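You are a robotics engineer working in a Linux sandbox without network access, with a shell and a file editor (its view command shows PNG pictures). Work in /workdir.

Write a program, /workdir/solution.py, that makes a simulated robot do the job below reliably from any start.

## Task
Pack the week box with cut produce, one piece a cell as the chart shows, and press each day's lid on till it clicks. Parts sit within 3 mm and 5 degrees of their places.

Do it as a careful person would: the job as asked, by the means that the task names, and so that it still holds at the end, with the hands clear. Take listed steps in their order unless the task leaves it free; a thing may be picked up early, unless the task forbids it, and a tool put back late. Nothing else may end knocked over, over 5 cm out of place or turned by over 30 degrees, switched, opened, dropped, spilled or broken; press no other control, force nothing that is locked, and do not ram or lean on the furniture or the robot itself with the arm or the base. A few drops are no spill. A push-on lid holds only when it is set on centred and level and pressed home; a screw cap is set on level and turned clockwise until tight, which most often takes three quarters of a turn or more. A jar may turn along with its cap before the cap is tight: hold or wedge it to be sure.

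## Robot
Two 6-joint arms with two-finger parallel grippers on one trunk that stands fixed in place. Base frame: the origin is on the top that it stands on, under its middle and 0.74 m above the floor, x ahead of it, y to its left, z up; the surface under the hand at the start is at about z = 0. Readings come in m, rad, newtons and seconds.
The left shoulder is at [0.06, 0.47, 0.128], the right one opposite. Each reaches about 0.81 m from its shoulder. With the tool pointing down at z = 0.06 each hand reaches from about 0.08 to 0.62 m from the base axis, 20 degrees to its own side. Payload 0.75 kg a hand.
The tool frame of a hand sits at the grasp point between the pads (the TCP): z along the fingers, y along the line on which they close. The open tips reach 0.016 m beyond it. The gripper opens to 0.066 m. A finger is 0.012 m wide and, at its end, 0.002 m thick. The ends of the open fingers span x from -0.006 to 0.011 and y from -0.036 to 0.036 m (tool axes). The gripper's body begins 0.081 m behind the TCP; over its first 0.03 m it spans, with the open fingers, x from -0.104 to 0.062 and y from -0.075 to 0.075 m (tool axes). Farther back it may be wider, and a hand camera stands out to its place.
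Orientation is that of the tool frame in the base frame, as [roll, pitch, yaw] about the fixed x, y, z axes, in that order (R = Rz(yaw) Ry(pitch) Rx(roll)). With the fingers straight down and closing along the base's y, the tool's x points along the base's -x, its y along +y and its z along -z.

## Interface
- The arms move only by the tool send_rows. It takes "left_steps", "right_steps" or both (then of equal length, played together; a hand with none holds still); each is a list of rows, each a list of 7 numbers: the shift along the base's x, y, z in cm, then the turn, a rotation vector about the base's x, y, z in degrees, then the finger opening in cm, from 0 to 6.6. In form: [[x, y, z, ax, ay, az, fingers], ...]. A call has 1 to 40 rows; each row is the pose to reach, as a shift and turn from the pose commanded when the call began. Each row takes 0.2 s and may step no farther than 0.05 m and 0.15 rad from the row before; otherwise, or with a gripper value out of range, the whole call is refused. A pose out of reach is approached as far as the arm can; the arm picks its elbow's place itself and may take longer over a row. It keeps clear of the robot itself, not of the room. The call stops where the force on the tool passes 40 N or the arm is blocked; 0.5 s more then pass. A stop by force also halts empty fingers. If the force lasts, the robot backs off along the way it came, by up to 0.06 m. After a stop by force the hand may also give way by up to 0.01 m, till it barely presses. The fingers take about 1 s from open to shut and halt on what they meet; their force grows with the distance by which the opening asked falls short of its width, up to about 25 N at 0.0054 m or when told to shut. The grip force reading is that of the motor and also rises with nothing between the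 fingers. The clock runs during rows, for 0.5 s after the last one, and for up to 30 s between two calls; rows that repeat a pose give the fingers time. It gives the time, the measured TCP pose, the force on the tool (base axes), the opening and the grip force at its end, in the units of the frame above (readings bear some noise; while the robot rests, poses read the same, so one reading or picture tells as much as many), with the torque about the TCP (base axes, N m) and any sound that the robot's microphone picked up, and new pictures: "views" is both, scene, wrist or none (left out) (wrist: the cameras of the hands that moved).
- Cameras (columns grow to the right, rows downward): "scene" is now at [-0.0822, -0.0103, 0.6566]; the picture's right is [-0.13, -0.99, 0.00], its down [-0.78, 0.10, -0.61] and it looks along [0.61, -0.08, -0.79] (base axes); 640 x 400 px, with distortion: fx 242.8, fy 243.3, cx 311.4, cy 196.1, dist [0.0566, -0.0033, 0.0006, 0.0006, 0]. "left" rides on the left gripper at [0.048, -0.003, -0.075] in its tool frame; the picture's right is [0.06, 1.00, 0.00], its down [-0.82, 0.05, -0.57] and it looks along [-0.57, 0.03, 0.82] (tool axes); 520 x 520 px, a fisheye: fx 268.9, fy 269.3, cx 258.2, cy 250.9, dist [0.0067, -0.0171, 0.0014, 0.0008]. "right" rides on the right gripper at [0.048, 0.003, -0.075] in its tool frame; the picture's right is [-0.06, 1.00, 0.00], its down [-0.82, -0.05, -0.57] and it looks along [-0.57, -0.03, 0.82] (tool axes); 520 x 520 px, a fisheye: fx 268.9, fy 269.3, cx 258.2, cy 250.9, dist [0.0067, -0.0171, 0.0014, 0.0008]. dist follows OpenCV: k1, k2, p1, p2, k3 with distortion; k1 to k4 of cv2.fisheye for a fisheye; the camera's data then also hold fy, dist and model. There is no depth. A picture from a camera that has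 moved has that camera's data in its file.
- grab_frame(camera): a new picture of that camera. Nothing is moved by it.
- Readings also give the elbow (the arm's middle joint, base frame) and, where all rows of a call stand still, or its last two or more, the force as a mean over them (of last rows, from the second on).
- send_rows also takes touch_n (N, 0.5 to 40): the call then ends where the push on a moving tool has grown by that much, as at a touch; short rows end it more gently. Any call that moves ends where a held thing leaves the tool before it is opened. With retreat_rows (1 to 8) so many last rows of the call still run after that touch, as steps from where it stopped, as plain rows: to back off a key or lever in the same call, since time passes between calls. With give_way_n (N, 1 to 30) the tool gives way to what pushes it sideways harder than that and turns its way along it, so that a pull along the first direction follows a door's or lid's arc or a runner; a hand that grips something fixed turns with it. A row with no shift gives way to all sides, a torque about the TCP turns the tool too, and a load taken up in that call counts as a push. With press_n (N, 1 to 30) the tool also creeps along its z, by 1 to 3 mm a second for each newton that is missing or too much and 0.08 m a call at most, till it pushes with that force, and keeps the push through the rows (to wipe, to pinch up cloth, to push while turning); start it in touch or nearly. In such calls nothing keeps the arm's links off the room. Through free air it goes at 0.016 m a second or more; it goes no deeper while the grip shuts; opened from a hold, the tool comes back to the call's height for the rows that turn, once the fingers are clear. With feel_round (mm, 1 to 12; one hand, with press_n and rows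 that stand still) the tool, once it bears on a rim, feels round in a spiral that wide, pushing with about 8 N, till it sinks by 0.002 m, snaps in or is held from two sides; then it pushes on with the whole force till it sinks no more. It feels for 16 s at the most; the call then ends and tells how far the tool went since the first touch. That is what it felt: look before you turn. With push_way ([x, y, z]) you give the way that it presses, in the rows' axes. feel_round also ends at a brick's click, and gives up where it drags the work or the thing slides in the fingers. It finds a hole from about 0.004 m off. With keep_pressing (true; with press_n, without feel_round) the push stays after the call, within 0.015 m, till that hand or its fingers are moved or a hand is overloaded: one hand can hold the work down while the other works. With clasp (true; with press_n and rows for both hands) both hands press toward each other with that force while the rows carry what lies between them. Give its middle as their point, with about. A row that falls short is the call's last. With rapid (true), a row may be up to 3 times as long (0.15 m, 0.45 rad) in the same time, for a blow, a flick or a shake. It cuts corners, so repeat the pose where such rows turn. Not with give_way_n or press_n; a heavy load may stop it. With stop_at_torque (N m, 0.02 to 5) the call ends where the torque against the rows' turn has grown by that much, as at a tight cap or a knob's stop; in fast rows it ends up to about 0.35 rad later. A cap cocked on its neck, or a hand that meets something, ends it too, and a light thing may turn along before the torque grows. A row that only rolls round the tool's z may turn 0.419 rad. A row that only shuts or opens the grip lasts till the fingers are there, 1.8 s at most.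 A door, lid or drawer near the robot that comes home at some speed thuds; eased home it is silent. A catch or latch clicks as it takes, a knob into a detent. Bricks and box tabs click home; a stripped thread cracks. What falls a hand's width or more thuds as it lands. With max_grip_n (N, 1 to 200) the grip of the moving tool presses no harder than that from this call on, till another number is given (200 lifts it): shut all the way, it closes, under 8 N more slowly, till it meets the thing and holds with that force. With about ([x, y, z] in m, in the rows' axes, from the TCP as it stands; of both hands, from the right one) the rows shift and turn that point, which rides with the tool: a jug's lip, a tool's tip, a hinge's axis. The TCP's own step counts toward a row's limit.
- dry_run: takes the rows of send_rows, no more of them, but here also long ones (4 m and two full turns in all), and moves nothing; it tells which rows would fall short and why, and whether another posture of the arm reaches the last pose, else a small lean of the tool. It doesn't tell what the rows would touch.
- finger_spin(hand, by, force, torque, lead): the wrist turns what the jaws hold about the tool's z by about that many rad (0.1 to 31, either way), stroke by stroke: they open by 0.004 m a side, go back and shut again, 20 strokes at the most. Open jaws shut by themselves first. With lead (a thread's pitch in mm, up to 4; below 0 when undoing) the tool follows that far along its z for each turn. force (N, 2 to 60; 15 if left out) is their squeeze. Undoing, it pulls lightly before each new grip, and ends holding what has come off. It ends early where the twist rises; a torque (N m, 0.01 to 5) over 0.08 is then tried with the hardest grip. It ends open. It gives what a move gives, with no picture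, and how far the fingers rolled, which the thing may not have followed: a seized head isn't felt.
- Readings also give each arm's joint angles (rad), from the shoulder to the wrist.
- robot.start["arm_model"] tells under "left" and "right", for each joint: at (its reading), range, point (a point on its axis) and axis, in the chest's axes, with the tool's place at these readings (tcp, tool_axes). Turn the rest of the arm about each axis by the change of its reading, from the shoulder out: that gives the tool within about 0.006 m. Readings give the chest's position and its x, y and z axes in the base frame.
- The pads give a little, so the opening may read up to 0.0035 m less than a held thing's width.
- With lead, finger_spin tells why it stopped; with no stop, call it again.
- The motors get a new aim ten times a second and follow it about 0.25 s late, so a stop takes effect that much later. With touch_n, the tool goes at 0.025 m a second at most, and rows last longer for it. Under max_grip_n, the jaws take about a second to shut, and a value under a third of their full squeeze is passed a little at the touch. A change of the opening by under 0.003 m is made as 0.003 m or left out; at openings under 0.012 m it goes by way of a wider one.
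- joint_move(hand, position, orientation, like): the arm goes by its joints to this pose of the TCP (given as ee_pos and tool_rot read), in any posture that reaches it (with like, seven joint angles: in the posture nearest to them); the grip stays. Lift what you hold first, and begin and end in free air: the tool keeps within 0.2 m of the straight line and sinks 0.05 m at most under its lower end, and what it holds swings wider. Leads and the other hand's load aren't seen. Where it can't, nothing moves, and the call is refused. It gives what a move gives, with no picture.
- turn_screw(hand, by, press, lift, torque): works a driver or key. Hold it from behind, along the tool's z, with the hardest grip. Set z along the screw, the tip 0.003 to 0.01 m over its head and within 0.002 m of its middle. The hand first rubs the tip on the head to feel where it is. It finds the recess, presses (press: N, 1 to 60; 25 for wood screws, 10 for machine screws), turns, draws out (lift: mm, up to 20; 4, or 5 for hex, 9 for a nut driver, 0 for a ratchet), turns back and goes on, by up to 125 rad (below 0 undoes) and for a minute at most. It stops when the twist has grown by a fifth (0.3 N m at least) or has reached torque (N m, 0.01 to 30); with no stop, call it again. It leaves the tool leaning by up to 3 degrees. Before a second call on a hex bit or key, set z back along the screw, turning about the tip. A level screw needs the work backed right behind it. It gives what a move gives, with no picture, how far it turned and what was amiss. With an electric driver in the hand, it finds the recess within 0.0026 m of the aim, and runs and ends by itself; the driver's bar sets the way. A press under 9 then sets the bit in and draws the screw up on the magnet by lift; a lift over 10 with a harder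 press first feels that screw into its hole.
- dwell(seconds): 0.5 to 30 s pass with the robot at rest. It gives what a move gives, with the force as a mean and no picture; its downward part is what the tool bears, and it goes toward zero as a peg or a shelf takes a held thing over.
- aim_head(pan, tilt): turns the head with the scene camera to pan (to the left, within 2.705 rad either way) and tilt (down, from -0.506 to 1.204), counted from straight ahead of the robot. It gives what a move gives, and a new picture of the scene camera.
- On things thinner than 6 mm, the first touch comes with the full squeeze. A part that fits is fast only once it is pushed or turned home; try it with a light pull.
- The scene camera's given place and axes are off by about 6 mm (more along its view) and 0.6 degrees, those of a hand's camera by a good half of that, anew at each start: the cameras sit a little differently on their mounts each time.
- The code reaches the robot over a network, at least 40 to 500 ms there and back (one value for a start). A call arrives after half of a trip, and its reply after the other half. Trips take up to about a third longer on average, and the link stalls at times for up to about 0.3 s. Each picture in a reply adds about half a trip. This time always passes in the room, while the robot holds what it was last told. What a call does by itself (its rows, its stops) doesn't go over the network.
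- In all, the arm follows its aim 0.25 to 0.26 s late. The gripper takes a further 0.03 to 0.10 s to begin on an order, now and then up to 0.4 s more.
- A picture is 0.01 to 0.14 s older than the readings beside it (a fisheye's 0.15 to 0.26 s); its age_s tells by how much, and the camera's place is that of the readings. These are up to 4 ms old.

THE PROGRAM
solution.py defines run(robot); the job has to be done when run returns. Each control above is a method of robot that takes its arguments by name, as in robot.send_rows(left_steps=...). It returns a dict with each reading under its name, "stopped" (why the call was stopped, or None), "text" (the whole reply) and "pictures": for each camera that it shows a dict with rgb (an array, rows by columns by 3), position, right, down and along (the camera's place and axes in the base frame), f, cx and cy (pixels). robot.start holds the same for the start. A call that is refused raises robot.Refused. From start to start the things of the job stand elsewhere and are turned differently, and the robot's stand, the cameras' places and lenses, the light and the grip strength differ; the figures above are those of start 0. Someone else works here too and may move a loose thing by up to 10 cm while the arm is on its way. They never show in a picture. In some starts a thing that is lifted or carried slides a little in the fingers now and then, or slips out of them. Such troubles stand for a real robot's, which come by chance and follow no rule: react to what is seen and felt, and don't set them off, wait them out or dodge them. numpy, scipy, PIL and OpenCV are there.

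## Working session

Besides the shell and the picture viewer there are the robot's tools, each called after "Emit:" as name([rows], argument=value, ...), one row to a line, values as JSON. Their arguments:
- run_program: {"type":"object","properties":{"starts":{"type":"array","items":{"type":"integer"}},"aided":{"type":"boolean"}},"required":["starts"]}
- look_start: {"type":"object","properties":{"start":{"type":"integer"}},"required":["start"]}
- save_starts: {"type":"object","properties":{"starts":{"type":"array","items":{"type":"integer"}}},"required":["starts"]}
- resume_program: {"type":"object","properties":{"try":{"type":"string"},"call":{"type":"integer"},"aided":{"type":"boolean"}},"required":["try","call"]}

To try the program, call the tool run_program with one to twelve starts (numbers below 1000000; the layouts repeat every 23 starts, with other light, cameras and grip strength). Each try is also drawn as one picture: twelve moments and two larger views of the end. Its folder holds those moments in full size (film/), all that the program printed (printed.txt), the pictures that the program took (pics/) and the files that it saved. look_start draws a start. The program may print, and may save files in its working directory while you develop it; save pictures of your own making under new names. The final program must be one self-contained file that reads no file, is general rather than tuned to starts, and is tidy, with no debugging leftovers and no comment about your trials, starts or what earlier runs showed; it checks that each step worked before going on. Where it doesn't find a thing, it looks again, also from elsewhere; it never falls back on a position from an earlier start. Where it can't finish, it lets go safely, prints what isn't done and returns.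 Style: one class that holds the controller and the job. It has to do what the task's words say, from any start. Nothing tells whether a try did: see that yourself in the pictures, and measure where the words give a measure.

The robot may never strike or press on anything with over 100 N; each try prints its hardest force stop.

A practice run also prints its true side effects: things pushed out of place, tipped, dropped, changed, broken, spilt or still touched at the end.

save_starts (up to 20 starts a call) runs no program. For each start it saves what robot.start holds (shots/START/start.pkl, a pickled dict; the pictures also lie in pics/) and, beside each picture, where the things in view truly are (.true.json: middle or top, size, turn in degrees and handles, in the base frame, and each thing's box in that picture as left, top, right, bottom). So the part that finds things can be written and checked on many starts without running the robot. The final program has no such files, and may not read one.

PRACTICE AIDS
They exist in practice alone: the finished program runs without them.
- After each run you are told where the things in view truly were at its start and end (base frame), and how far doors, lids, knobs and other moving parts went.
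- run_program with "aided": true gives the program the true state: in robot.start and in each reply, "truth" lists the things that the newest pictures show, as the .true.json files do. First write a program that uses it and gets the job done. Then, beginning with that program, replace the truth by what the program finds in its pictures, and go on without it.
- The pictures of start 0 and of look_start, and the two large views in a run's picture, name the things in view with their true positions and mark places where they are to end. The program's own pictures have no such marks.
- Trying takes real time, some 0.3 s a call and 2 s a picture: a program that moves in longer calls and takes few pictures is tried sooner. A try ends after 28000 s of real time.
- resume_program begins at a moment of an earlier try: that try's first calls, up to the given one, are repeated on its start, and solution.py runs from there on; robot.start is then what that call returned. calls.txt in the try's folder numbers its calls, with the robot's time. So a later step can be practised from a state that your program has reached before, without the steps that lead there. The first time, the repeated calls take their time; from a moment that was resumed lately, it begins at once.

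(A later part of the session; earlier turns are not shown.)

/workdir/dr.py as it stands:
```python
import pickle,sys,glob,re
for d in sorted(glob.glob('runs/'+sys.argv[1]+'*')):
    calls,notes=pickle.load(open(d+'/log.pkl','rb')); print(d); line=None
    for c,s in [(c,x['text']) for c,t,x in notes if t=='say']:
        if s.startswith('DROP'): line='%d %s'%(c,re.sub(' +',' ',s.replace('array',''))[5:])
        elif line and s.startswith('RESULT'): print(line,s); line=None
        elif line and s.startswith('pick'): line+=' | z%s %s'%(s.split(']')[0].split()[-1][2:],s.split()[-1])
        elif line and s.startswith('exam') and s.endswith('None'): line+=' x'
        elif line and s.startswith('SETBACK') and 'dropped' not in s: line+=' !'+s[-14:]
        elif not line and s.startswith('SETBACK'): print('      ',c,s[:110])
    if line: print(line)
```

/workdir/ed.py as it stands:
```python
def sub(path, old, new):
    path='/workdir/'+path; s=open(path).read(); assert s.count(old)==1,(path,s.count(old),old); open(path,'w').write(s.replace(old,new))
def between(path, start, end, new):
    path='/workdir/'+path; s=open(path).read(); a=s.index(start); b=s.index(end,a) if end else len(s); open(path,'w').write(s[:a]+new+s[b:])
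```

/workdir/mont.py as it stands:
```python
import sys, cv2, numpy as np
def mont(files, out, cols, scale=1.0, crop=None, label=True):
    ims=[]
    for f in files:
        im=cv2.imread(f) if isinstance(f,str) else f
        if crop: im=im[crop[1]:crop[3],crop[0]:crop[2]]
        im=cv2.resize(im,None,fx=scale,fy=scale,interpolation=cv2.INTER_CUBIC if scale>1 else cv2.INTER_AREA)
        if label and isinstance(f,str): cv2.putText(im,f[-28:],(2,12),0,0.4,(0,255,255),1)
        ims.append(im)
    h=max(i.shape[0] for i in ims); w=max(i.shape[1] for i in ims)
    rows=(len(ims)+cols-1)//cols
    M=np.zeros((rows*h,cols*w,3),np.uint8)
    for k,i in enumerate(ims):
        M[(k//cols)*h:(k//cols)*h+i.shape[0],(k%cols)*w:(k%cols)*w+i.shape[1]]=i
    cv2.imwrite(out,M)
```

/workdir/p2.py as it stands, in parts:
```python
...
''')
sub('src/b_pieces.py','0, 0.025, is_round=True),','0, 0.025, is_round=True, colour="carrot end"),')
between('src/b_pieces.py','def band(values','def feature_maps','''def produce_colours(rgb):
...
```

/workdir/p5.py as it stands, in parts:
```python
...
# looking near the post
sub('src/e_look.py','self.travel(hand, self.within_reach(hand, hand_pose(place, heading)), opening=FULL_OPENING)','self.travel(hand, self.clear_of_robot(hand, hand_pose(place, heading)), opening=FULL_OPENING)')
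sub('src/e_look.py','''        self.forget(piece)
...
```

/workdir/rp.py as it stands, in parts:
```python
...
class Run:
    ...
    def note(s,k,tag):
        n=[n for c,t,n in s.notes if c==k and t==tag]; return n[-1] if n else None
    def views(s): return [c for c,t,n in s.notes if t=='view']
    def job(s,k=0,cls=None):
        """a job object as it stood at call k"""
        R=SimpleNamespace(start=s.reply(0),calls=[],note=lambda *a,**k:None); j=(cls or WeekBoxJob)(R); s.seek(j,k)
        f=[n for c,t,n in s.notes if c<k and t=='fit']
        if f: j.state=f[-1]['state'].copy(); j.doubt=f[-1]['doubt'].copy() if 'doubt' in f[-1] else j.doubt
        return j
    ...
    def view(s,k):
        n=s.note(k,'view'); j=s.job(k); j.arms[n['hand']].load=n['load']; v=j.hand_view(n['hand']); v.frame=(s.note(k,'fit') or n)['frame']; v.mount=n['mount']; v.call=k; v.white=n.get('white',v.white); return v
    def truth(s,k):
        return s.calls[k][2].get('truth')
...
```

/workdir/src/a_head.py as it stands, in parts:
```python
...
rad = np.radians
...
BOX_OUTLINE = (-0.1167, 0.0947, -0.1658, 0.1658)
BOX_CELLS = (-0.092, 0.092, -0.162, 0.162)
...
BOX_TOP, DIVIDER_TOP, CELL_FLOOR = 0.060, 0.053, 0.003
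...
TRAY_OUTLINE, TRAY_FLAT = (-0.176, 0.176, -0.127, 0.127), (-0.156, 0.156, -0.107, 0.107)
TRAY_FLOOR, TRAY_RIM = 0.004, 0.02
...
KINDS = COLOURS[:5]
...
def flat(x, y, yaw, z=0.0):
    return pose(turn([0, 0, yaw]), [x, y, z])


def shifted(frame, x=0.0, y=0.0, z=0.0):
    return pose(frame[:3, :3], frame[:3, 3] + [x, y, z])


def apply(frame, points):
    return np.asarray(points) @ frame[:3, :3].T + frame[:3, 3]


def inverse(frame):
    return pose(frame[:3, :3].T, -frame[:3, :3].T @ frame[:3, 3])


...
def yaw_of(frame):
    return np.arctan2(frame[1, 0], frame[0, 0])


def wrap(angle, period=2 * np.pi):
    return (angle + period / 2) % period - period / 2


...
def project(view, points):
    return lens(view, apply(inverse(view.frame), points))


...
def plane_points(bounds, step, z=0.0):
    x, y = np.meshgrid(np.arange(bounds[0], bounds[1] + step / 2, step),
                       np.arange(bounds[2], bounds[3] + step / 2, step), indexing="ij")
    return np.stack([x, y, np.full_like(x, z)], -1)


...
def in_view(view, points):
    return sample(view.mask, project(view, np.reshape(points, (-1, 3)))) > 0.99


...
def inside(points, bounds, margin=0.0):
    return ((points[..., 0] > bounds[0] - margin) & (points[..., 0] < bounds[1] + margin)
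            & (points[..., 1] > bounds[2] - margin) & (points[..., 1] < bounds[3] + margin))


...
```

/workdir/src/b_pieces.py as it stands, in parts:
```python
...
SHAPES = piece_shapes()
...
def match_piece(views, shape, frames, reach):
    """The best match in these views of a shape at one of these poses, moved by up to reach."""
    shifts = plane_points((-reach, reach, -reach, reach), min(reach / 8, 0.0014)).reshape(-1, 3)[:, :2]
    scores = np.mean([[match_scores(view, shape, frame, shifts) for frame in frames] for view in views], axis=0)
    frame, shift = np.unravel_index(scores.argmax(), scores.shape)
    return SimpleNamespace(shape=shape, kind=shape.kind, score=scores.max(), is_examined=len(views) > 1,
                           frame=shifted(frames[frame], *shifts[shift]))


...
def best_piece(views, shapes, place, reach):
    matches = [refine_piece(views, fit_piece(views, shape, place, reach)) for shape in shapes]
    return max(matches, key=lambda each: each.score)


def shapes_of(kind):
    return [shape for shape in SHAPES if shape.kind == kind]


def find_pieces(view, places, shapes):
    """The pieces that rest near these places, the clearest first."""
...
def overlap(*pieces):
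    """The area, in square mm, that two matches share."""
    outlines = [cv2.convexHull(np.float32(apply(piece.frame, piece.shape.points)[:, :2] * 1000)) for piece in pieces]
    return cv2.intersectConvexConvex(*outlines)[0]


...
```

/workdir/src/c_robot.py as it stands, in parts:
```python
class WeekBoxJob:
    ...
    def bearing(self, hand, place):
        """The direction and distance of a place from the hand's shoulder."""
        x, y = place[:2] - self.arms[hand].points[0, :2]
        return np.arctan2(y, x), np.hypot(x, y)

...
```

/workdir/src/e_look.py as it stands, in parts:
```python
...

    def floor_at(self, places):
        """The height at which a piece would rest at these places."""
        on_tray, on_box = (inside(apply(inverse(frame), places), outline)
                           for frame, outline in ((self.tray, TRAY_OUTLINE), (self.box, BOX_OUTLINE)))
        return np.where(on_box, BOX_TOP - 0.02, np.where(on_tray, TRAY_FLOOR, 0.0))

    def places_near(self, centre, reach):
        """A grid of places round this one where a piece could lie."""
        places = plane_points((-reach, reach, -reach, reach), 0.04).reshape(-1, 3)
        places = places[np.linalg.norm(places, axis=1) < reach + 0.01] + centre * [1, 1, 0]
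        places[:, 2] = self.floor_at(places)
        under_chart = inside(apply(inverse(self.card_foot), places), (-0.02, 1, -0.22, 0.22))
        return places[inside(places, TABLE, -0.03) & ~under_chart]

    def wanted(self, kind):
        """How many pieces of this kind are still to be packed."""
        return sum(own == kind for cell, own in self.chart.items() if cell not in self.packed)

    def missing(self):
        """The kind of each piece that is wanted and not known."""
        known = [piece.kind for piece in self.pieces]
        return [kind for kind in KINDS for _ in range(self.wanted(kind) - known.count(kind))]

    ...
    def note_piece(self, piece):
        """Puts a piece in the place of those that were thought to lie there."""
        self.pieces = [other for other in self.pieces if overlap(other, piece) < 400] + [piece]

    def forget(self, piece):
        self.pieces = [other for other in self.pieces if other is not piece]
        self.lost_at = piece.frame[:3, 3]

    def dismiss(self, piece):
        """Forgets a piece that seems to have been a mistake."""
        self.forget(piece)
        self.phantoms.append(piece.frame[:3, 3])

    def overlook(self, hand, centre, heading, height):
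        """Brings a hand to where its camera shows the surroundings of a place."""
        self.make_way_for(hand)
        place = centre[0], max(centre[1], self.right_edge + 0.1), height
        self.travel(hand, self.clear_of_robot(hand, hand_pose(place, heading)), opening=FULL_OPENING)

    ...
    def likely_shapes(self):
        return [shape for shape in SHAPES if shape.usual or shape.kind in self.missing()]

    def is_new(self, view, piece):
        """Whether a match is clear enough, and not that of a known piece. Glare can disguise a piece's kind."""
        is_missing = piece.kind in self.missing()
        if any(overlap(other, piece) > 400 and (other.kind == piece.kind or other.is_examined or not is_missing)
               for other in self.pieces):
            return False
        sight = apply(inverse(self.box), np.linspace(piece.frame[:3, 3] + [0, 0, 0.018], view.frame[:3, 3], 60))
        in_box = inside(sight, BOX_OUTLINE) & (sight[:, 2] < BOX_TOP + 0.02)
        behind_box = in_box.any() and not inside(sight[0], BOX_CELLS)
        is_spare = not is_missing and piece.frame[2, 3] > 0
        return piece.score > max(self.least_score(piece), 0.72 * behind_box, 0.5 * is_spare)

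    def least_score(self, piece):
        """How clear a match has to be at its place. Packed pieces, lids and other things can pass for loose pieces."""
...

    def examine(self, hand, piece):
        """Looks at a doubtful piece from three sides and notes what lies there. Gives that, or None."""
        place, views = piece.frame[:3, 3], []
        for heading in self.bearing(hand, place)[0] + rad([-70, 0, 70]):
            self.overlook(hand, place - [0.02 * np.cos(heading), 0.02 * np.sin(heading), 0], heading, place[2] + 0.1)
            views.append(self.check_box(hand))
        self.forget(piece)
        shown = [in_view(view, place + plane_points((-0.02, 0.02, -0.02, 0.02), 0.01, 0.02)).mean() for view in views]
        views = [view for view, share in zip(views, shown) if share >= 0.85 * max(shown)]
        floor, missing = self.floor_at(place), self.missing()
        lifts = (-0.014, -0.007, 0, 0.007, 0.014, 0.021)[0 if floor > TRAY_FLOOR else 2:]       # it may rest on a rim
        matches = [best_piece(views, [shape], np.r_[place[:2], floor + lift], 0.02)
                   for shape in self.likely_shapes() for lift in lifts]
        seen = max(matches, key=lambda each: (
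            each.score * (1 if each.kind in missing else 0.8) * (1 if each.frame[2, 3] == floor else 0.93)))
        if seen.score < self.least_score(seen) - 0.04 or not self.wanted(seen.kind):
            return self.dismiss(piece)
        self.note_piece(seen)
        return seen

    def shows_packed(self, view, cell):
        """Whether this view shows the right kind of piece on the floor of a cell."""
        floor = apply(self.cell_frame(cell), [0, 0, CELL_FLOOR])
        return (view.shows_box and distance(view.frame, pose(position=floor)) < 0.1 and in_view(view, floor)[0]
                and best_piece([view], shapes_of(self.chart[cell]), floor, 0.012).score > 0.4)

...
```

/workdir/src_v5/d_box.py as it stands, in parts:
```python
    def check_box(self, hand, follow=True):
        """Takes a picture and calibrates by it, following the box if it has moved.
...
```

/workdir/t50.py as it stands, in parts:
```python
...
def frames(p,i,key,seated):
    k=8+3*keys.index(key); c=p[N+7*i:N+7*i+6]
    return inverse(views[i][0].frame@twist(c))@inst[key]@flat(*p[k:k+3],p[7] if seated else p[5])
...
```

```bash
cd /workdir; python3 dr.py 039 | cut -c1-220
```

```text
runs/039_start1003
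100 lane pineapple (1, 0) [-0.108 0.076] (([-0.106, 0.075, 0.081]), 0) RESULT lost
197 lane cucumber (2, 0) [-0.155 0.123] (([-0.166, 0.128, 0.02 ]), 0) | z019 c0.2 RESULT ok 1
247 lane kale (2, 1) [-0.155 0.071] (([-0.142, 0.032, 0.017]), 97) | z013 c1.5 RESULT ok 1
301 lane pineapple (2, 2) [-0.155 0.158] (([-0.177, 0.151, 0.021]), 0) RESULT lost
377 lane kale (3, 0) [-0.155 0.145] (([-0.137, 0.128, 0.016]), 101) | z013 c13.3 RESULT ok 1
428 lane carrot (3, 1) [-0.155 0.2 ] (([-0.162, 0.203, 0.015]), 0) | z008 c0.0 RESULT ok 1
483 lane apple (3, 2) [-0.155 0.009] (([-0.181, 0.033, 0.013]), 59) | z c0.4 RESULT ok 1
545 lane carrot (4, 0) [-0.155 -0.039] (([-0.149, -0.033, 0.015]), 0) | z008 c1.0 RESULT ok 1
599 lane pineapple (4, 1) [-0.155 -0.02 ] (([-0.168, -0.018, 0.021]), 0) RESULT lost
664 lane cucumber (4, 2) [-0.126 -0.118] (([-0.178, -0.118, 0.014]), 164) | z019 c0.1 ! left the tool | z019 c1.1
runs/039_start1008
93 lane pineapple (1, 0) [-0.155 0.177] (([-0.151, 0.163, 0.021]), 0) | z022 c9.2 RESULT ok 1
131 lane apple (1, 1) [-0.155 0.189] (([-0.196, 0.207, 0.013]), 59) x x x x | z c0.0 RESULT ok 3
229 lane cucumber (2, 0) [-0.155 0.149] (([-0.153, 0.15 , 0.02 ]), 0) | z019 c0.6 RESULT ok 1
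279 lane kale (2, 1) [-0.155 0.056] (([-0.173, 0.063, 0.017]), 45) | z013 c0.2 RESULT ok 1
327 lane pineapple (2, 2) [-0.155 0.123] (([-0.161, 0.11 , 0.021]), 0) | z022 c8.8 RESULT ok 1
375 lane kale (3, 0) [-0.155 0.102] (([-0.135, 0.076, 0.017]), 91) | z013 c9.3 RESULT ok 1
427 lane carrot (3, 1) [-0.155 0.118] (([-0.16 , 0.116, 0.015]), 0) | z008 c8.7 RESULT ok 1
481 lane apple (3, 2) [-0.132 -0.051] (([-0.175, -0.096, 0.012]), 139) | z008 c0.3 RESULT ok 1
531 lane carrot (4, 0) [-0.155 0.174] (([-0.16 , 0.176, 0.015]), 0) | z008 c8.7 RESULT ok 1
582 lane pineapple (4, 1) [-0.155 -0.086] (([-0.147, -0.095, 0.021]), 0) | z022 c8.6 RESULT ok 1
630 lane cucumber (4, 2) [-0.149 -0.111] (([-0.151, -0.11 , 0.02 ]), 0) | z019 c0.6
runs/039_start19
95 lane pineapple (1, 0) [-0.114 0.083] (([-0.112, 0.086, 0.081]), 0) x x RESULT lost
169 lane apple (1, 1) [-0.108 0.084] (([-0.11 , 0.083, 0.074]), 0) RESULT lost
243 lane cucumber (2, 0) [-0.114 0.05 ] (([-0.157, 0.027, 0.019]), 95) | z018 c1.6 RESULT ok 1
284 lane kale (2, 1) [-0.114 0.102] (([-0.156, 0.14 , 0.02 ]), 115) | z022 c33.5 RESULT ok 1
336 lane pineapple (2, 2) [-0.114 0.017] (([-0.108, 0.014, 0.081]), 0) x x x | z06 c17.4 RESULT ok 4
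440 lane kale (3, 0) [-0.12 0.176] (([-0.114, 0.232, 0.015]), 123) | z013 c0.5 ! left the tool | z013 c3.6 RESULT ok 2
520 lane carrot (3, 1) [-0.114 0.122] (([-0.112, 0.125, 0.075]), 0) x x x x x x x x x RESULT lost
644 lane apple (3, 2) [-0.132 0.068] (([-0.169, 0.015, 0.012]), 168) | z008 c1.0 RESULT ok 1
699 lane carrot (4, 0) [-0.15 0.038] (([-0.146, 0.039, 0.015]), 0) | z008 c14.0 !and fell short | z008 c9.7 !and fell short !and fell short !and fell short RESULT lost
758 lane pineapple (4, 1) [-0.114 0.126] (([-0.111, 0.123, 0.081]), 0) RESULT lost
823 lane cucumber (4, 2) [-0.126 0.073] (([-0.139, 0.139, 0.019]), 95) x x x x
runs/039_start2
101 lane pineapple (1, 0) [-0.143 0.199] (([-0.148, 0.189, 0.021]), 0) | z022 c8.5 RESULT ok 1
139 lane apple (1, 1) [-0.155 0.124] (([-0.176, 0.153, 0.013]), 59) | z c10.3 RESULT ok 1
210 lane cucumber (2, 0) [-0.155 0.12 ] (([-0.16 , 0.122, 0.02 ]), 0) | z019 c0.7 RESULT ok 1
259 lane kale (2, 1) [-0.138 0.199] (([-0.151, 0.183, 0.017]), 45) | z013 c8.8 RESULT ok 1
309 lane pineapple (2, 2) [-0.143 0.148] (([-0.153, 0.132, 0.021]), 0) | z022 c12.6 RESULT ok 1
357 lane kale (3, 0) [-0.143 0.172] (([-0.136, 0.154, 0.02 ]), 66) | z013 c16.7 RESULT ok 1
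410 lane carrot (3, 1) [-0.149 0.118] (([-0.143, 0.122, 0.015]), 0) | z017 c14.0 RESULT ok 1
465 lane apple (3, 2) [-0.132 -0.051] (([-0.138, -0.075, 0.012]), 139) | z008 c14.2 RESULT ok 1
514 lane carrot (4, 0) [-0.155 0.018] (([-0.154, 0.027, 0.015]), 0) | z008 c8.6 RESULT ok 1
570 lane pineapple (4, 1) [-0.155 0.069] (([-0.17 , 0.072, 0.021]), 0) | z022 c0.0 RESULT ok 1
618 lane cucumber (4, 2) [-0.155 0.07 ] (([-0.161, 0.074, 0.02 ]), 0) | z019 c0.4 ! left the tool | z019 c0.1
```

```bash
cd /workdir && cat > t96.py <<'E'
from rp import *
import sys
R=Run(sys.argv[1]); a,b=int(sys.argv[2]),int(sys.argv[3]); kind=sys.argv[4]; fs=[]
drop=[n['text'] for c,t,n in R.notes if t=='say' and c==a]; print(drop)
w0=R.note(a,'view')['where'][:3,3]; t=min([x for x in R.truth(a) if x['name'].startswith(kind)],key=lambda x:np.hypot(*(np.array(x['centre'][:2])-w0[:2]))); c=np.array(t['centre']); print(t)
for k in R.views():
    if a<k<=b:
        v=R.view(k); j=R.job(k); s=[n for cc,tt,n in R.notes if tt=='state' and cc<k][-1]; j.tray,j.card,j.lids=s['tray'],s['card'],s['lids']
        w=R.note(k,'view')['where']
        print(k,v.hand,w[:3,3].round(3),'h%.0f'%np.degrees(wrap(yaw_of(w)+np.pi)),'vis',in_view(v,c)[0],[(p.kind,round(float(p.score),2),p.frame[:3,3].round(3).tolist()) for p in find_pieces(v,j.places_near(c,.04),SHAPES)],
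          'own %.2f'%best_piece([v],shapes_of(kind),np.r_[c[:2],max(t['foot_top_z'][0],0)],.01).score, v.rgb[tuple(np.int32(project(v,c+[0,0,.015]))[::-1].clip(0,519))])
        fs.append(f"{R.d}/pics/{R.num[k]:03d}_{v.hand}.png")
mont(fs[:8],'/tmp/m.png',4,0.7)
E
python3 t96.py 039_start1003 100 114 pineapple;  python3 t96.py 039_start1003 599 613 pineapple; python3 t96.py 039_start1003 301 315 pineapple
```

```text
['DROP lane pineapple (1, 0) [-0.108  0.076] (array([-0.106,  0.075,  0.081]), 0)', 'SETBACK dropped']
{'name': 'pineapple cube', 'centre': [0.186, -0.089, 0.081], 'size': [0.037, 0.043, 0.041], 'yaw': -175.0, 'tilt': 0, 'foot_top_z': [0.06, 0.101]}
103 right [ 0.184 -0.088  0.159] h72 vis True [('apple', 0.36, [0.204, -0.039, 0.04]), ('cucumber', 0.34, [0.188, -0.082, 0.04])] own 0.12 [184 180 158]
105 right [ 0.154 -0.168  0.161] h73 vis True [('apple', 0.35, [0.185, -0.109, 0.04]), ('cucumber', 0.32, [0.193, -0.071, 0.04]), ('apple', 0.3, [0.176, -0.033, 0.04])] own 0.24 [210 204 183]
107 right [ 0.13  -0.023  0.162] h81 vis True [('cucumber', 0.41, [0.191, -0.089, 0.04]), ('apple', 0.4, [0.195, -0.038, 0.04])] own 0.45 [195 190 164]
109 right [ 0.302 -0.147  0.16 ] h53 vis True [('cucumber', 0.35, [0.164, -0.07, 0.04]), ('apple', 0.31, [0.167, -0.154, 0.04]), ('apple', 0.3, [0.141, -0.113, 0.0])] own 0.30 [203 197 185]
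111 right [ 0.187 -0.088  0.159] h72 vis True [('cucumber', 0.39, [0.186, -0.077, 0.04]), ('apple', 0.36, [0.168, -0.03, 0.04])] own 0.14 [201 195 172]
113 right [ 0.13  -0.023  0.16 ] h81 vis True [('cucumber', 0.47, [0.194, -0.089, 0.04]), ('apple', 0.4, [0.173, -0.036, 0.04])] own 0.50 [218 214 184]
['DROP lane pineapple (4, 1) [-0.155 -0.02 ] (array([-0.168, -0.018,  0.021]), 0)', 'SETBACK dropped']
{'name': 'pineapple cube', 'centre': [0.14, -0.19, 0.021], 'size': [0.037, 0.043, 0.041], 'yaw': 129.0, 'tilt': 0, 'foot_top_z': [0.0, 0.041]}
601 right [ 0.139 -0.189  0.157] h74 vis True [('cucumber', 0.7, [0.139, -0.188, 0.0]), ('kale', 0.32, [0.205, -0.165, 0.0])] own 0.26 [206 201 156]
603 right [ 0.12  -0.188  0.099] h5 vis True [('cucumber', 0.5, [0.139, -0.188, 0.0]), ('kale', 0.31, [0.195, -0.169, 0.0])] own 0.43 [202 197 158]
605 right [ 0.135 -0.207  0.101] h74 vis True [('cucumber', 0.68, [0.14, -0.187, 0.0]), ('apple', 0.3, [0.16, -0.143, 0.0])] own 0.22 [198 193 157]
607 right [ 0.156 -0.201  0.099] h144 vis True [('cucumber', 0.53, [0.143, -0.19, 0.0]), ('apple', 0.32, [0.158, -0.148, 0.0])] own 0.48 [197 192 143]
609 right [ 0.155 -0.17   0.159] h73 vis True [('cucumber', 0.69, [0.139, -0.188, 0.0]), ('kale', 0.34, [0.204, -0.165, 0.0])] own 0.29 [205 200 161]
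611 right [ 0.191 -0.318  0.16 ] h52 vis False [] own 0.16 [101  88  75]
613 right [ 0.129 -0.021  0.165] h81 vis False [] own 0.03 [56 39 19]
['DROP lane pineapple (2, 2) [-0.155  0.158] (array([-0.177,  0.151,  0.021]), 0)', 'SETBACK dropped']
{'name': 'pineapple cube', 'centre': [0.105, -0.025, 0.021], 'size': [0.037, 0.043, 0.041], 'yaw': 160.0, 'tilt': 0, 'foot_top_z': [0.0, 0.041]}
303 right [ 0.105 -0.025  0.162] h84 vis True [('cucumber', 0.46, [0.105, -0.024, 0.0]), ('apple', 0.34, [0.143, -0.029, 0.0])] own 0.18 [207 202 181]
305 right [ 0.097 -0.029  0.099] h14 vis True [('cucumber', 0.45, [0.107, -0.027, 0.0]), ('apple', 0.34, [0.141, -0.043, 0.0])] own 0.31 [220 214 195]
307 right [ 0.104 -0.044  0.099] h84 vis True [('cucumber', 0.36, [0.105, -0.022, 0.0]), ('apple', 0.33, [0.142, -0.03, 0.0])] own 0.14 [196 191 173]
309 right [ 0.134 -0.032  0.102] h154 vis True [('pineapple', 0.49, [0.107, -0.026, 0.0]), ('apple', 0.35, [0.071, -0.046, 0.0]), ('apple', 0.34, [0.146, -0.031, 0.0])] own 0.49 [205 200 171]
311 right [ 0.133 -0.022  0.161] h81 vis True [('cucumber', 0.7, [0.104, -0.025, 0.0])] own 0.41 [231 225 199]
314 left [0.109 0.126 0.158] h-82 vis True [('pineapple', 0.52, [0.105, -0.027, 0.0]), ('apple', 0.35, [0.146, -0.017, 0.0]), ('carrot', 0.33, [0.07, -0.015, 0.0])] own 0.51 [253 254 253]
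```

View /tmp/m.png

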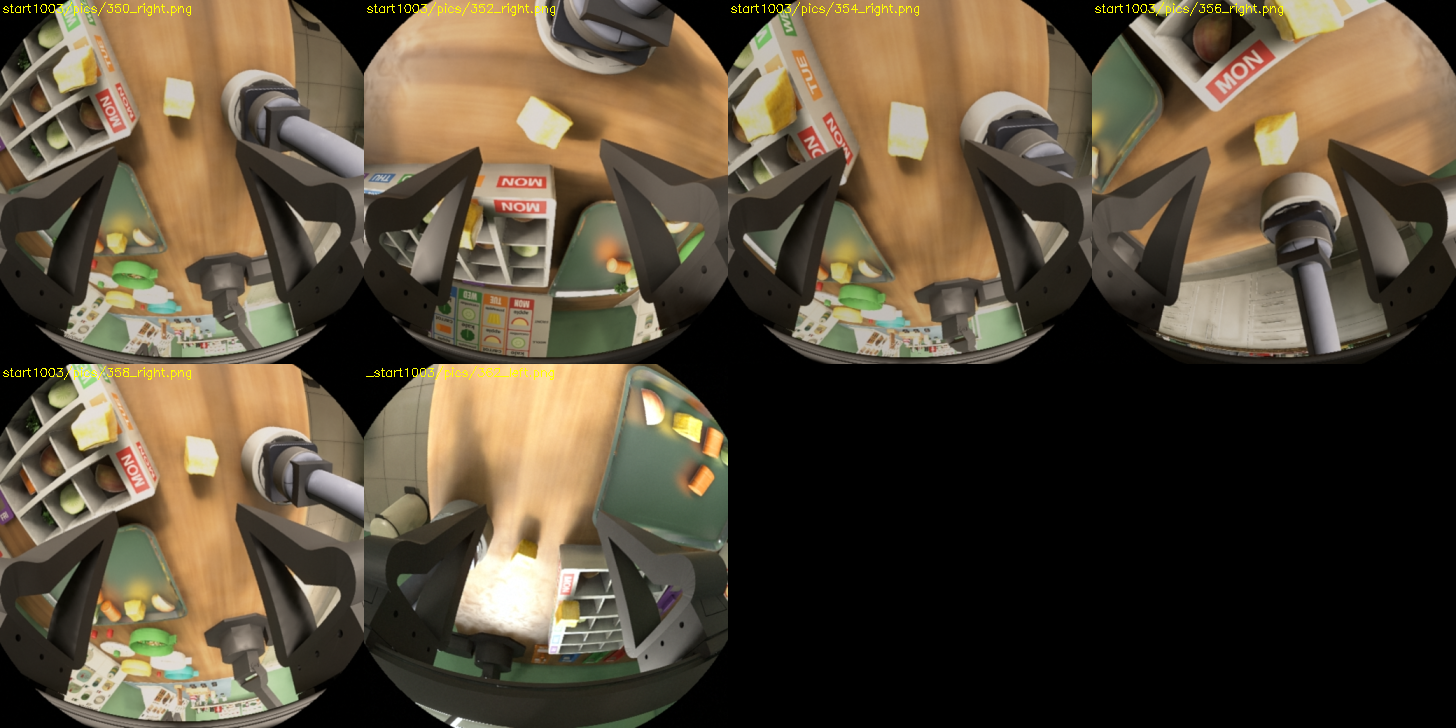

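```bash
cd /workdir && cat > p6.py <<'E'
from ed import *
between('src/e_look.py','    def floor_at(self, places):','    def places_near(','''    def floor_at(self, places):
        """The height at which a piece would rest at these places."""
        on_box, on_tray = (apply(inverse(frame), places) for frame in (self.box, self.tray))
        return np.select([inside(on_box, BOX_CELLS, 0.005), inside(on_box, BOX_OUTLINE), inside(on_tray, TRAY_OUTLINE)],
                         [BOX_TOP - 0.02, BOX_TOP, TRAY_FLOOR], 0.0)

''')
sub('src/e_look.py','behind_box = in_box.any() and not inside(sight[0], BOX_CELLS)','behind_box = in_box.any() and piece.frame[2, 3] <= TRAY_FLOOR')
between('src/e_look.py','    def examine(self, hand, piece):','    def shows_packed(','''    def look_round(self, hand, place):
        """Looks at a place from three sides. Gives the views in which the fingers hide least of it."""
        views = []
        for heading in self.bearing(hand, place)[0] + rad([-70, 0, 70]):
            self.overlook(hand, place - [0.02 * np.cos(heading), 0.02 * np.sin(heading), 0], heading, place[2] + 0.1)
            views.append(self.check_box(hand))
        shown = [in_view(view, place + plane_points((-0.02, 0.02, -0.02, 0.02), 0.01, 0.02)).mean() for view in views]
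        return [view for view, share in zip(views, shown) if share >= 0.85 * max(shown)]

    def examine(self, hand, piece):
        """Looks closely at a doubtful piece and notes what lies there. Gives that, or None.

        The missing kinds are the likelier ones, the more so where no other piece was seen before."""
        place = piece.frame[:3, 3]
        views, floor = self.look_round(hand, place), self.floor_at(place)
        is_taken = floor > TRAY_FLOOR or any(overlap(other, piece) > 400 for other in self.pieces if not other.is_examined)
        self.forget(piece)
        odds = {kind: 1 if kind in self.missing() else 0.8 if is_taken else 0.55 for kind in KINDS}
        lifts = (-0.014, -0.007, 0, 0.007, 0.014, 0.021)[0 if floor > TRAY_FLOOR else 2:]       # it may rest on a rim
        matches = [best_piece(views, [shape], np.r_[place[:2], floor + lift], 0.02)
                   for shape in self.likely_shapes() for lift in lifts]
        seen = max(matches, key=lambda each: each.score * odds[each.kind] * (1 if each.frame[2, 3] == floor else 0.93))
        score = seen.score if is_taken else max(each.score for each in matches)
        if score < self.least_score(seen) - 0.04 or not self.wanted(seen.kind):
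            return self.dismiss(piece)
        seen.is_examined = True
        self.note_piece(seen)
        return seen

''')
sub('src/b_pieces.py','score=scores.max(), is_examined=len(views) > 1,','score=scores.max(), is_examined=False,')
E
python3 p6.py; awk 'length>120{print FILENAME": "FNR}' src/*.py; grep -n "is_examined" src/*.py
```

```text
src/e_look.py: 203
src/b_pieces.py:122:    return SimpleNamespace(shape=shape, kind=shape.kind, score=scores.max(), is_examined=False,
src/e_look.py:165:        if any(overlap(other, piece) > 400 and (other.kind == piece.kind or other.is_examined or not is_missing)
src/e_look.py:203:        is_taken = floor > TRAY_FLOOR or any(overlap(other, piece) > 400 for other in self.pieces if not other.is_examined)
src/e_look.py:213:        seen.is_examined = True
src/e_look.py:230:        if piece.is_examined:
src/e_look.py:232:            seen.is_examined, is_clear = True, seen.score > 0.45
src/g_pack.py:106:        piece.is_examined = False
```

```bash
cd /workdir && cat > p6.py <<'E'
from ed import *
between('src/e_look.py','    def examine(self, hand, piece):','    def shows_packed(','''    def examine(self, hand, piece):
        """Looks closely at a doubtful piece and notes what lies there. Gives that, or None.

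        The missing kinds are the likelier ones, all the more on the bare table, where pieces only get by mishap."""
        place = piece.frame[:3, 3]
        views, floor = self.look_round(hand, place), self.floor_at(place)
        self.forget(piece)
        odds = {kind: 1 if kind in self.missing() else 0.8 if floor else 0.55 for kind in KINDS}
        lifts = (-0.014, -0.007, 0, 0.007, 0.014, 0.021)[0 if floor > TRAY_FLOOR else 2:]       # it may rest on a rim
        matches = [best_piece(views, [shape], np.r_[place[:2], floor + lift], 0.02)
                   for shape in self.likely_shapes() for lift in lifts]
        seen = max(matches, key=lambda each: each.score * odds[each.kind] * (1 if each.frame[2, 3] == floor else 0.93))
        score = seen.score if floor else max(each.score for each in matches)
        if score < self.least_score(seen) - 0.04 or not self.wanted(seen.kind):
            return self.dismiss(piece)
        seen.is_examined = True
        self.note_piece(seen)
        return seen

''')
sub('src/b_pieces.py','''    return SimpleNamespace(shape=shape, kind=shape.kind, score=scores.max(), is_examined=False,
                           frame=shifted(frames[frame], *shifts[shift]))''','''    return SimpleNamespace(
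        shape=shape, kind=shape.kind, score=scores.max(), frame=shifted(frames[frame], *shifts[shift]), is_examined=False)''')
E
python3 p6.py; awk 'length>120{print FILENAME": "FNR}' src/*.py; python3 lg.py 039_start19 500 644 | cut -c1-150; python3 lg.py 039_start1008 131 200 | cut -c1-150;  python3 lg.py 039_start19 820 900 | cut -c1-150
```

```text
src/b_pieces.py: 123
505    look right carrot  0.87 off 3 true 1 t0
505    pick right carrot [0.208 0.097 0.012] h75 t6 c0.4
512    presence carrot 0.84
513 STOP stopped in row 9 (right hand): the force on the tool changed by as muc
517    held 29.6 hang 12.4
520    DROP lane carrot (3, 1) [-0.114  0.122] (array([-0.112,  0.125,  0.075]), 0)
520    SETBACK dropped
530    exam apple 0 0.49 [0.069 0.001 0.   ] > None
541    exam carrot 4 0.70 [ 0.215 -0.026  0.04 ] > None
552    exam apple 0 0.44 [0.069 0.001 0.   ] > None
563    exam carrot 4 0.72 [ 0.215 -0.026  0.04 ] > None
574    exam apple 0 0.44 [0.069 0.002 0.   ] > None
585    exam carrot 4 0.73 [ 0.215 -0.026  0.04 ] > None
596    exam apple 0 0.46 [0.069 0.002 0.   ] > None
602    exam apple 0 0.41 [0.139 0.057 0.   ] > None
613    exam carrot 4 0.70 [ 0.215 -0.026  0.04 ] > None
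615    RESULT lost
618    look left apple  0.51 off 1 true 2 t0
618    pick left apple [0.202 0.247 0.004] h-65 t0 c1.5
620    presence apple 0.61
621 STOP stopped in row 9 (left hand): the force on the tool changed by as much
625    held 24.6 hang 2.2
633    look right apple  0.80 off 2 true 2 t0
633    pick right apple [0.207 0.098 0.004] h75 t12 c0.8
637    presence apple 0.79
641    held 24.6 hang 2.9
644    DROP lane apple (3, 2) [-0.132  0.068] (array([-0.169,  0.015,  0.012]), 168)
644    SETBACK dropped
131    DROP lane apple (1, 1) [-0.155  0.189] (array([-0.196,  0.207,  0.013]), 59)
131    SETBACK dropped
141    exam cucumber 5 0.43 [0.096 0.077 0.   ] > None
149    exam pineapple 8 0.53 [0.096 0.073 0.   ] > None
161    exam cucumber 5 0.47 [0.095 0.076 0.   ] > None
169    exam pineapple 8 0.51 [0.096 0.074 0.   ] > None
181    exam cucumber 5 0.44 [0.095 0.077 0.   ] > 0 0.43 z0 true 1 t59
184    look right apple  0.53 off 1 true 2 t59
184    pick right apple [0.093 0.075 0.   ] h75 t0 c0.0
187    presence apple 0.48
191    held 25.8 hang 1.5
197    cell (1, 1)
199    RESULT ok 3
820    held 38.9 hang 21.9
823    DROP lane cucumber (4, 2) [-0.126  0.073] (array([-0.139,  0.139,  0.019]), 95)
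823    SETBACK dropped
833    exam carrot 3 0.59 [ 0.141 -0.145  0.04 ] > None
839    exam pineapple 8 0.57 [ 0.068 -0.042  0.   ] > None
849    exam pineapple 8 0.59 [ 0.068 -0.044  0.   ] > None
857    exam carrot 3 0.70 [ 0.14  -0.139  0.04 ] > None
```

```bash
cd /workdir && python3 - <<'E'
from ed import *
sub('src/b_pieces.py','''    return SimpleNamespace(
        shape=shape, kind=shape.kind, score=scores.max(), frame=shifted(frames[frame], *shifts[shift]), is_examined=False)''','''    return SimpleNamespace(shape=shape, kind=shape.kind, score=scores.max(), is_examined=False,
                           frame=shifted(frames[frame], *shifts[shift]))''')
E
cat > t97.py <<'E'
from rp import *
import re
from multiprocessing import Pool
def work(d):
    R=Run(d); V=R.views(); out=[]
    for c,t,n in R.notes:
        if t=='say' and n['text'].startswith('exam'):
            m=re.match(r'exam (\w+) (\d+) ([\d.]+) \[(.*?)\]',n['text']); place=np.array(m[4].split(),float)
            if place[2]>0: continue
            ks=[k for k in V if k<=c][-3:]; views=[R.view(k) for k in ks]; j=R.job(c); s=[x for cc,tt,x in R.notes if tt=='state' and cc<c][-1]
            j.tray,j.card,j.lids,j.chart,j.packed=s['tray'],s['card'],s['lids'],s['chart'],s['packed']
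            j.pieces=[SimpleNamespace(shape=SHAPES[i],kind=SHAPES[i].kind,frame=f,score=sc,is_examined=False) for i,f,sc in s['pieces']]
            j.pieces=[p for p in j.pieces if np.linalg.norm(p.frame[:2,3]-place[:2])>.03]
            it=iter(views); j.overlook=lambda *a:None; j.check_box=lambda h: next(it)
            p=SimpleNamespace(shape=SHAPES[int(m[2])],kind=m[1],frame=flat(place[0],place[1],0,0),score=float(m[3]),is_examined=False)
            missing=j.missing(); seen=j.examine('right',p)
            T=[x for k in ks for x in R.truth(k) or [] if x['name'].split()[0] in KINDS and np.hypot(*(np.array(x['centre'][:2])-place[:2]))<.025]
            out.append('%s %d %s | missing %s true %s | now %s'%(d[5:],c,n['text'][5:],missing,T and T[0]['name'],seen and '%s %.2f %.0f'%(seen.kind,seen.score,1000*np.hypot(*(np.array(T[0]['centre'][:2])-seen.frame[:2,3])) if T else -1)))
    return out
with Pool(2) as p:
    for o in p.map(work,sorted(glob.glob('runs/039*')),1): print('\n'.join(o))
E
time python3 t97.py 2>&1 | cut -c1-200
```

```text
039_start1003 207 cucumber 5 0.47 [ 0.118 -0.045  0.   ] > 5 0.41 z0 true 2 t0 | missing ['cucumber'] true cucumber round | now cucumber 0.41 1
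039_start1003 256 kale 7 0.70 [ 0.158 -0.134  0.   ] > 7 0.67 z0 true 4 t97 | missing ['kale'] true kale floret | now kale 0.67 4
039_start1003 309 cucumber 5 0.46 [ 0.105 -0.024  0.   ] > 5 0.37 z0 true 175 t0 | missing ['pineapple'] true pineapple cube | now pineapple 0.24 2
039_start1003 386 kale 7 0.67 [ 0.146 -0.04   0.   ] > 7 0.65 z0 true 2 t101 | missing ['kale'] true kale floret | now kale 0.66 3
039_start1003 438 carrot 3 0.58 [0.112 0.03  0.   ] > 3 0.58 z0 true 3 t0 | missing ['carrot'] true carrot stub | now carrot 0.58 2
039_start1003 492 apple 0 0.45 [ 0.119 -0.144  0.   ] > 0 0.44 z0 true 2 t59 | missing ['apple'] true apple wedge | now apple 0.44 1
039_start1003 500 apple 0 0.44 [ 0.119 -0.144  0.   ] > 0 0.47 z0 true 1 t59 | missing ['apple'] true apple wedge | now apple 0.47 1
039_start1003 554 carrot 3 0.55 [ 0.161 -0.2    0.   ] > 3 0.61 z0 true 2 t0 | missing ['carrot'] true carrot stub | now carrot 0.60 2
039_start1003 607 cucumber 5 0.70 [ 0.14  -0.188  0.   ] > 5 0.53 z0 true 106 t0 | missing ['pineapple'] true pineapple cube | now pineapple 0.30 2
039_start1003 672 cucumber 5 0.95 [ 0.144 -0.289  0.   ] > 5 0.90 z0 true 2 t164 | missing ['cucumber'] true cucumber round | now cucumber 0.90 2
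039_start1003 690 cucumber 5 0.94 [ 0.15  -0.304  0.   ] > 5 0.92 z0 true 1 t164 | missing ['cucumber'] true cucumber round | now cucumber 0.92 2
039_start1008 101 pineapple 8 0.83 [0.131 0.026 0.   ] > 8 0.81 z0 true 2 t0 | missing ['pineapple'] true pineapple cube | now pineapple 0.81 2
039_start1008 141 cucumber 5 0.43 [0.096 0.077 0.   ] > None | missing ['apple'] true apple wedge | now None
039_start1008 149 pineapple 8 0.53 [0.096 0.073 0.   ] > None | missing ['apple'] true apple wedge | now None
039_start1008 161 cucumber 5 0.47 [0.095 0.076 0.   ] > None | missing ['apple'] true apple wedge | now None
039_start1008 169 pineapple 8 0.51 [0.096 0.074 0.   ] > None | missing ['apple'] true apple wedge | now apple 0.36 1
039_start1008 181 cucumber 5 0.44 [0.095 0.077 0.   ] > 0 0.43 z0 true 1 t59 | missing ['apple'] true apple wedge | now apple 0.42 1
039_start1008 237 cucumber 5 0.91 [0.127 0.014 0.   ] > 5 0.77 z0 true 1 t0 | missing ['cucumber'] true cucumber round | now cucumber 0.78 1
039_start1008 288 kale 7 0.66 [ 0.105 -0.07   0.   ] > 7 0.67 z0 true 1 t45 | missing ['kale'] true kale floret | now kale 0.67 2
039_start1008 335 pineapple 8 0.85 [ 0.118 -0.024  0.   ] > 8 0.82 z0 true 1 t0 | missing ['pineapple'] true pineapple cube | now pineapple 0.82 1
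039_start1008 384 kale 7 0.74 [ 0.141 -0.057  0.   ] > 7 0.64 z0 true 2 t91 | missing ['kale'] true kale floret | now kale 0.64 2
039_start1008 436 carrot 3 0.81 [ 0.121 -0.018  0.   ] > 3 0.76 z0 true 1 t0 | missing ['carrot'] true carrot stub | now carrot 0.75 2
039_start1008 490 apple 2 0.72 [ 0.085 -0.23   0.   ] > 1 0.61 z0 true 2 t139 | missing ['apple'] true apple wedge | now apple 0.60 3
039_start1008 541 carrot 3 0.59 [0.126 0.044 0.   ] > 3 0.56 z0 true 1 t0 | missing ['carrot'] true carrot stub | now carrot 0.55 1
039_start1008 590 pineapple 8 0.90 [ 0.113 -0.23   0.   ] > 8 0.84 z0 true 1 t0 | missing ['pineapple'] true pineapple cube | now pineapple 0.84 1
039_start1008 638 cucumber 5 0.88 [ 0.108 -0.241  0.   ] > 5 0.81 z0 true 1 t0 | missing ['cucumber'] true cucumber round | now cucumber 0.81 1
039_start19 117 carrot 3 0.45 [0.093 0.028 0.   ] > None | missing ['pineapple'] true [] | now None
039_start19 135 carrot 3 0.43 [0.093 0.03  0.   ] > None | missing ['pineapple'] true [] | now None
039_start19 252 cucumber 6 0.72 [ 0.054 -0.106  0.   ] > 6 0.52 z0 true 7 t95 | missing ['cucumber'] true cucumber round | now cucumber 0.52 7
039_start19 293 kale 7 0.64 [0.064 0.007 0.   ] > 7 0.60 z0 true 4 t119 | missing ['kale'] true kale floret | now kale 0.60 3
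039_start19 345 apple 0 0.41 [0.074 0.009 0.   ] > None | missing ['pineapple'] true [] | now None
039_start19 383 apple 0 0.41 [0.073 0.01  0.   ] > None | missing ['pineapple'] true [] | now None
039_start19 392 carrot 3 0.44 [ 0.047 -0.078  0.   ] > None | missing ['pineapple'] true [] | now pineapple 0.38 -1
039_start19 450 kale 7 0.63 [0.117 0.09  0.   ] > 7 0.62 z0 true 3 t123 | missing ['kale'] true kale floret | now kale 0.62 3
039_start19 472 kale 7 0.61 [0.122 0.096 0.   ] > 7 0.62 z0 true 3 t101 | missing ['kale'] true kale floret | now kale 0.62 3
039_start19 530 apple 0 0.49 [0.069 0.001 0.   ] > None | missing ['carrot'] true [] | now None
039_start19 552 apple 0 0.44 [0.069 0.001 0.   ] > None | missing ['carrot'] true [] | now None
039_start19 574 apple 0 0.44 [0.069 0.002 0.   ] > None | missing ['carrot'] true [] | now None
039_start19 596 apple 0 0.46 [0.069 0.002 0.   ] > None | missing ['carrot'] true [] | now None
039_start19 602 apple 0 0.41 [0.139 0.057 0.   ] > None | missing ['carrot'] true [] | now None
039_start19 653 apple 2 0.65 [ 0.038 -0.12   0.   ] > 2 0.66 z0 true 1 t168 | missing ['apple'] true apple wedge | now apple 0.65 1
039_start19 708 carrot 3 0.56 [ 0.063 -0.099  0.   ] > 3 0.50 z0 true 1 t0 | missing ['carrot'] true carrot stub | now carrot 0.50 0
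039_start19 839 pineapple 8 0.57 [ 0.068 -0.042  0.   ] > None | missing ['cucumber'] true pineapple cube | now None
039_start19 849 pineapple 8 0.59 [ 0.068 -0.044  0.   ] > None | missing ['cucumber'] true pineapple cube | now None
039_start2 109 pineapple 8 0.79 [0.094 0.017 0.   ] > 8 0.77 z0 true 2 t0 | missing ['pineapple'] true pineapple cube | now pineapple 0.77 2
039_start2 148 apple 0 0.53 [ 0.07  -0.023  0.   ] > 0 0.46 z0 true 2 t59 | missing ['apple'] true apple wedge | now apple 0.46 2
039_start2 218 cucumber 5 0.84 [ 0.085 -0.049  0.   ] > 5 0.82 z0 true 2 t0 | missing ['cucumber'] true cucumber round | now cucumber 0.82 2
039_start2 269 kale 7 0.56 [0.095 0.011 0.   ] > 7 0.57 z0 true 2 t45 | missing ['kale'] true kale floret | now kale 0.57 2
039_start2 317 pineapple 8 0.82 [ 0.093 -0.043  0.   ] > 8 0.78 z0 true 3 t0 | missing ['pineapple'] true pineapple cube | now pineapple 0.78 3
039_start2 366 kale 7 0.60 [ 0.11  -0.017  0.   ] > 7 0.53 z0 true 2 t66 | missing ['kale'] true kale floret | now kale 0.54 2
039_start2 419 carrot 3 0.51 [ 0.105 -0.052  0.   ] > 3 0.50 z0 true 2 t0 | missing ['carrot'] true carrot stub | now carrot 0.50 2
039_start2 474 apple 2 0.64 [ 0.121 -0.249  0.   ] > 2 0.49 z0 true 3 t139 | missing ['apple'] true apple wedge | now apple 0.47 3
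039_start2 523 carrot 3 0.53 [ 0.101 -0.149  0.   ] > 3 0.52 z0 true 2 t0 | missing ['carrot'] true carrot stub | now carrot 0.52 2
039_start2 531 carrot 3 0.52 [ 0.101 -0.148  0.   ] > 3 0.54 z0 true 2 t0 | missing ['carrot'] true carrot stub | now carrot 0.54 2
039_start2 578 pineapple 8 0.78 [ 0.081 -0.105  0.   ] > 8 0.78 z0 true 3 t0 | missing ['pineapple'] true pineapple cube | now pineapple 0.77 2
039_start2 627 cucumber 5 0.89 [ 0.088 -0.102  0.   ] > 5 0.82 z0 true 2 t0 | missing ['cucumber'] true cucumber round | now cucumber 0.82 2
039_start2 645 cucumber 5 0.88 [ 0.068 -0.111  0.   ] > 5 0.81 z0 true 3 t0 | missing ['cucumber'] true cucumber round | now cucumber 0.81 3
real	0m53.537s
user	1m40.074s
sys	0m4.492s
```

```bash
cd /workdir && python3 - <<'E'
from ed import *
sub('src/e_look.py','''        self.forget(piece)
        odds = {kind: 1 if kind in self.missing() else 0.8 if floor else 0.55 for kind in KINDS}
''','''        is_bare = floor == 0 and self.least_score(piece) < 0.45
        self.forget(piece)
        odds = {kind: 1 if kind in self.missing() else 0.55 if is_bare else 0.8 for kind in KINDS}
''')
sub('src/e_look.py','score = seen.score if floor else max(each.score for each in matches)','score = max(each.score for each in matches) if is_bare else seen.score')
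sub('e14.py',"SEED=2","SEED=3")
E
awk 'length>120{print FILENAME": "FNR}' src/*.py; python3 build.py e14.py
```

```text
(no output)
```

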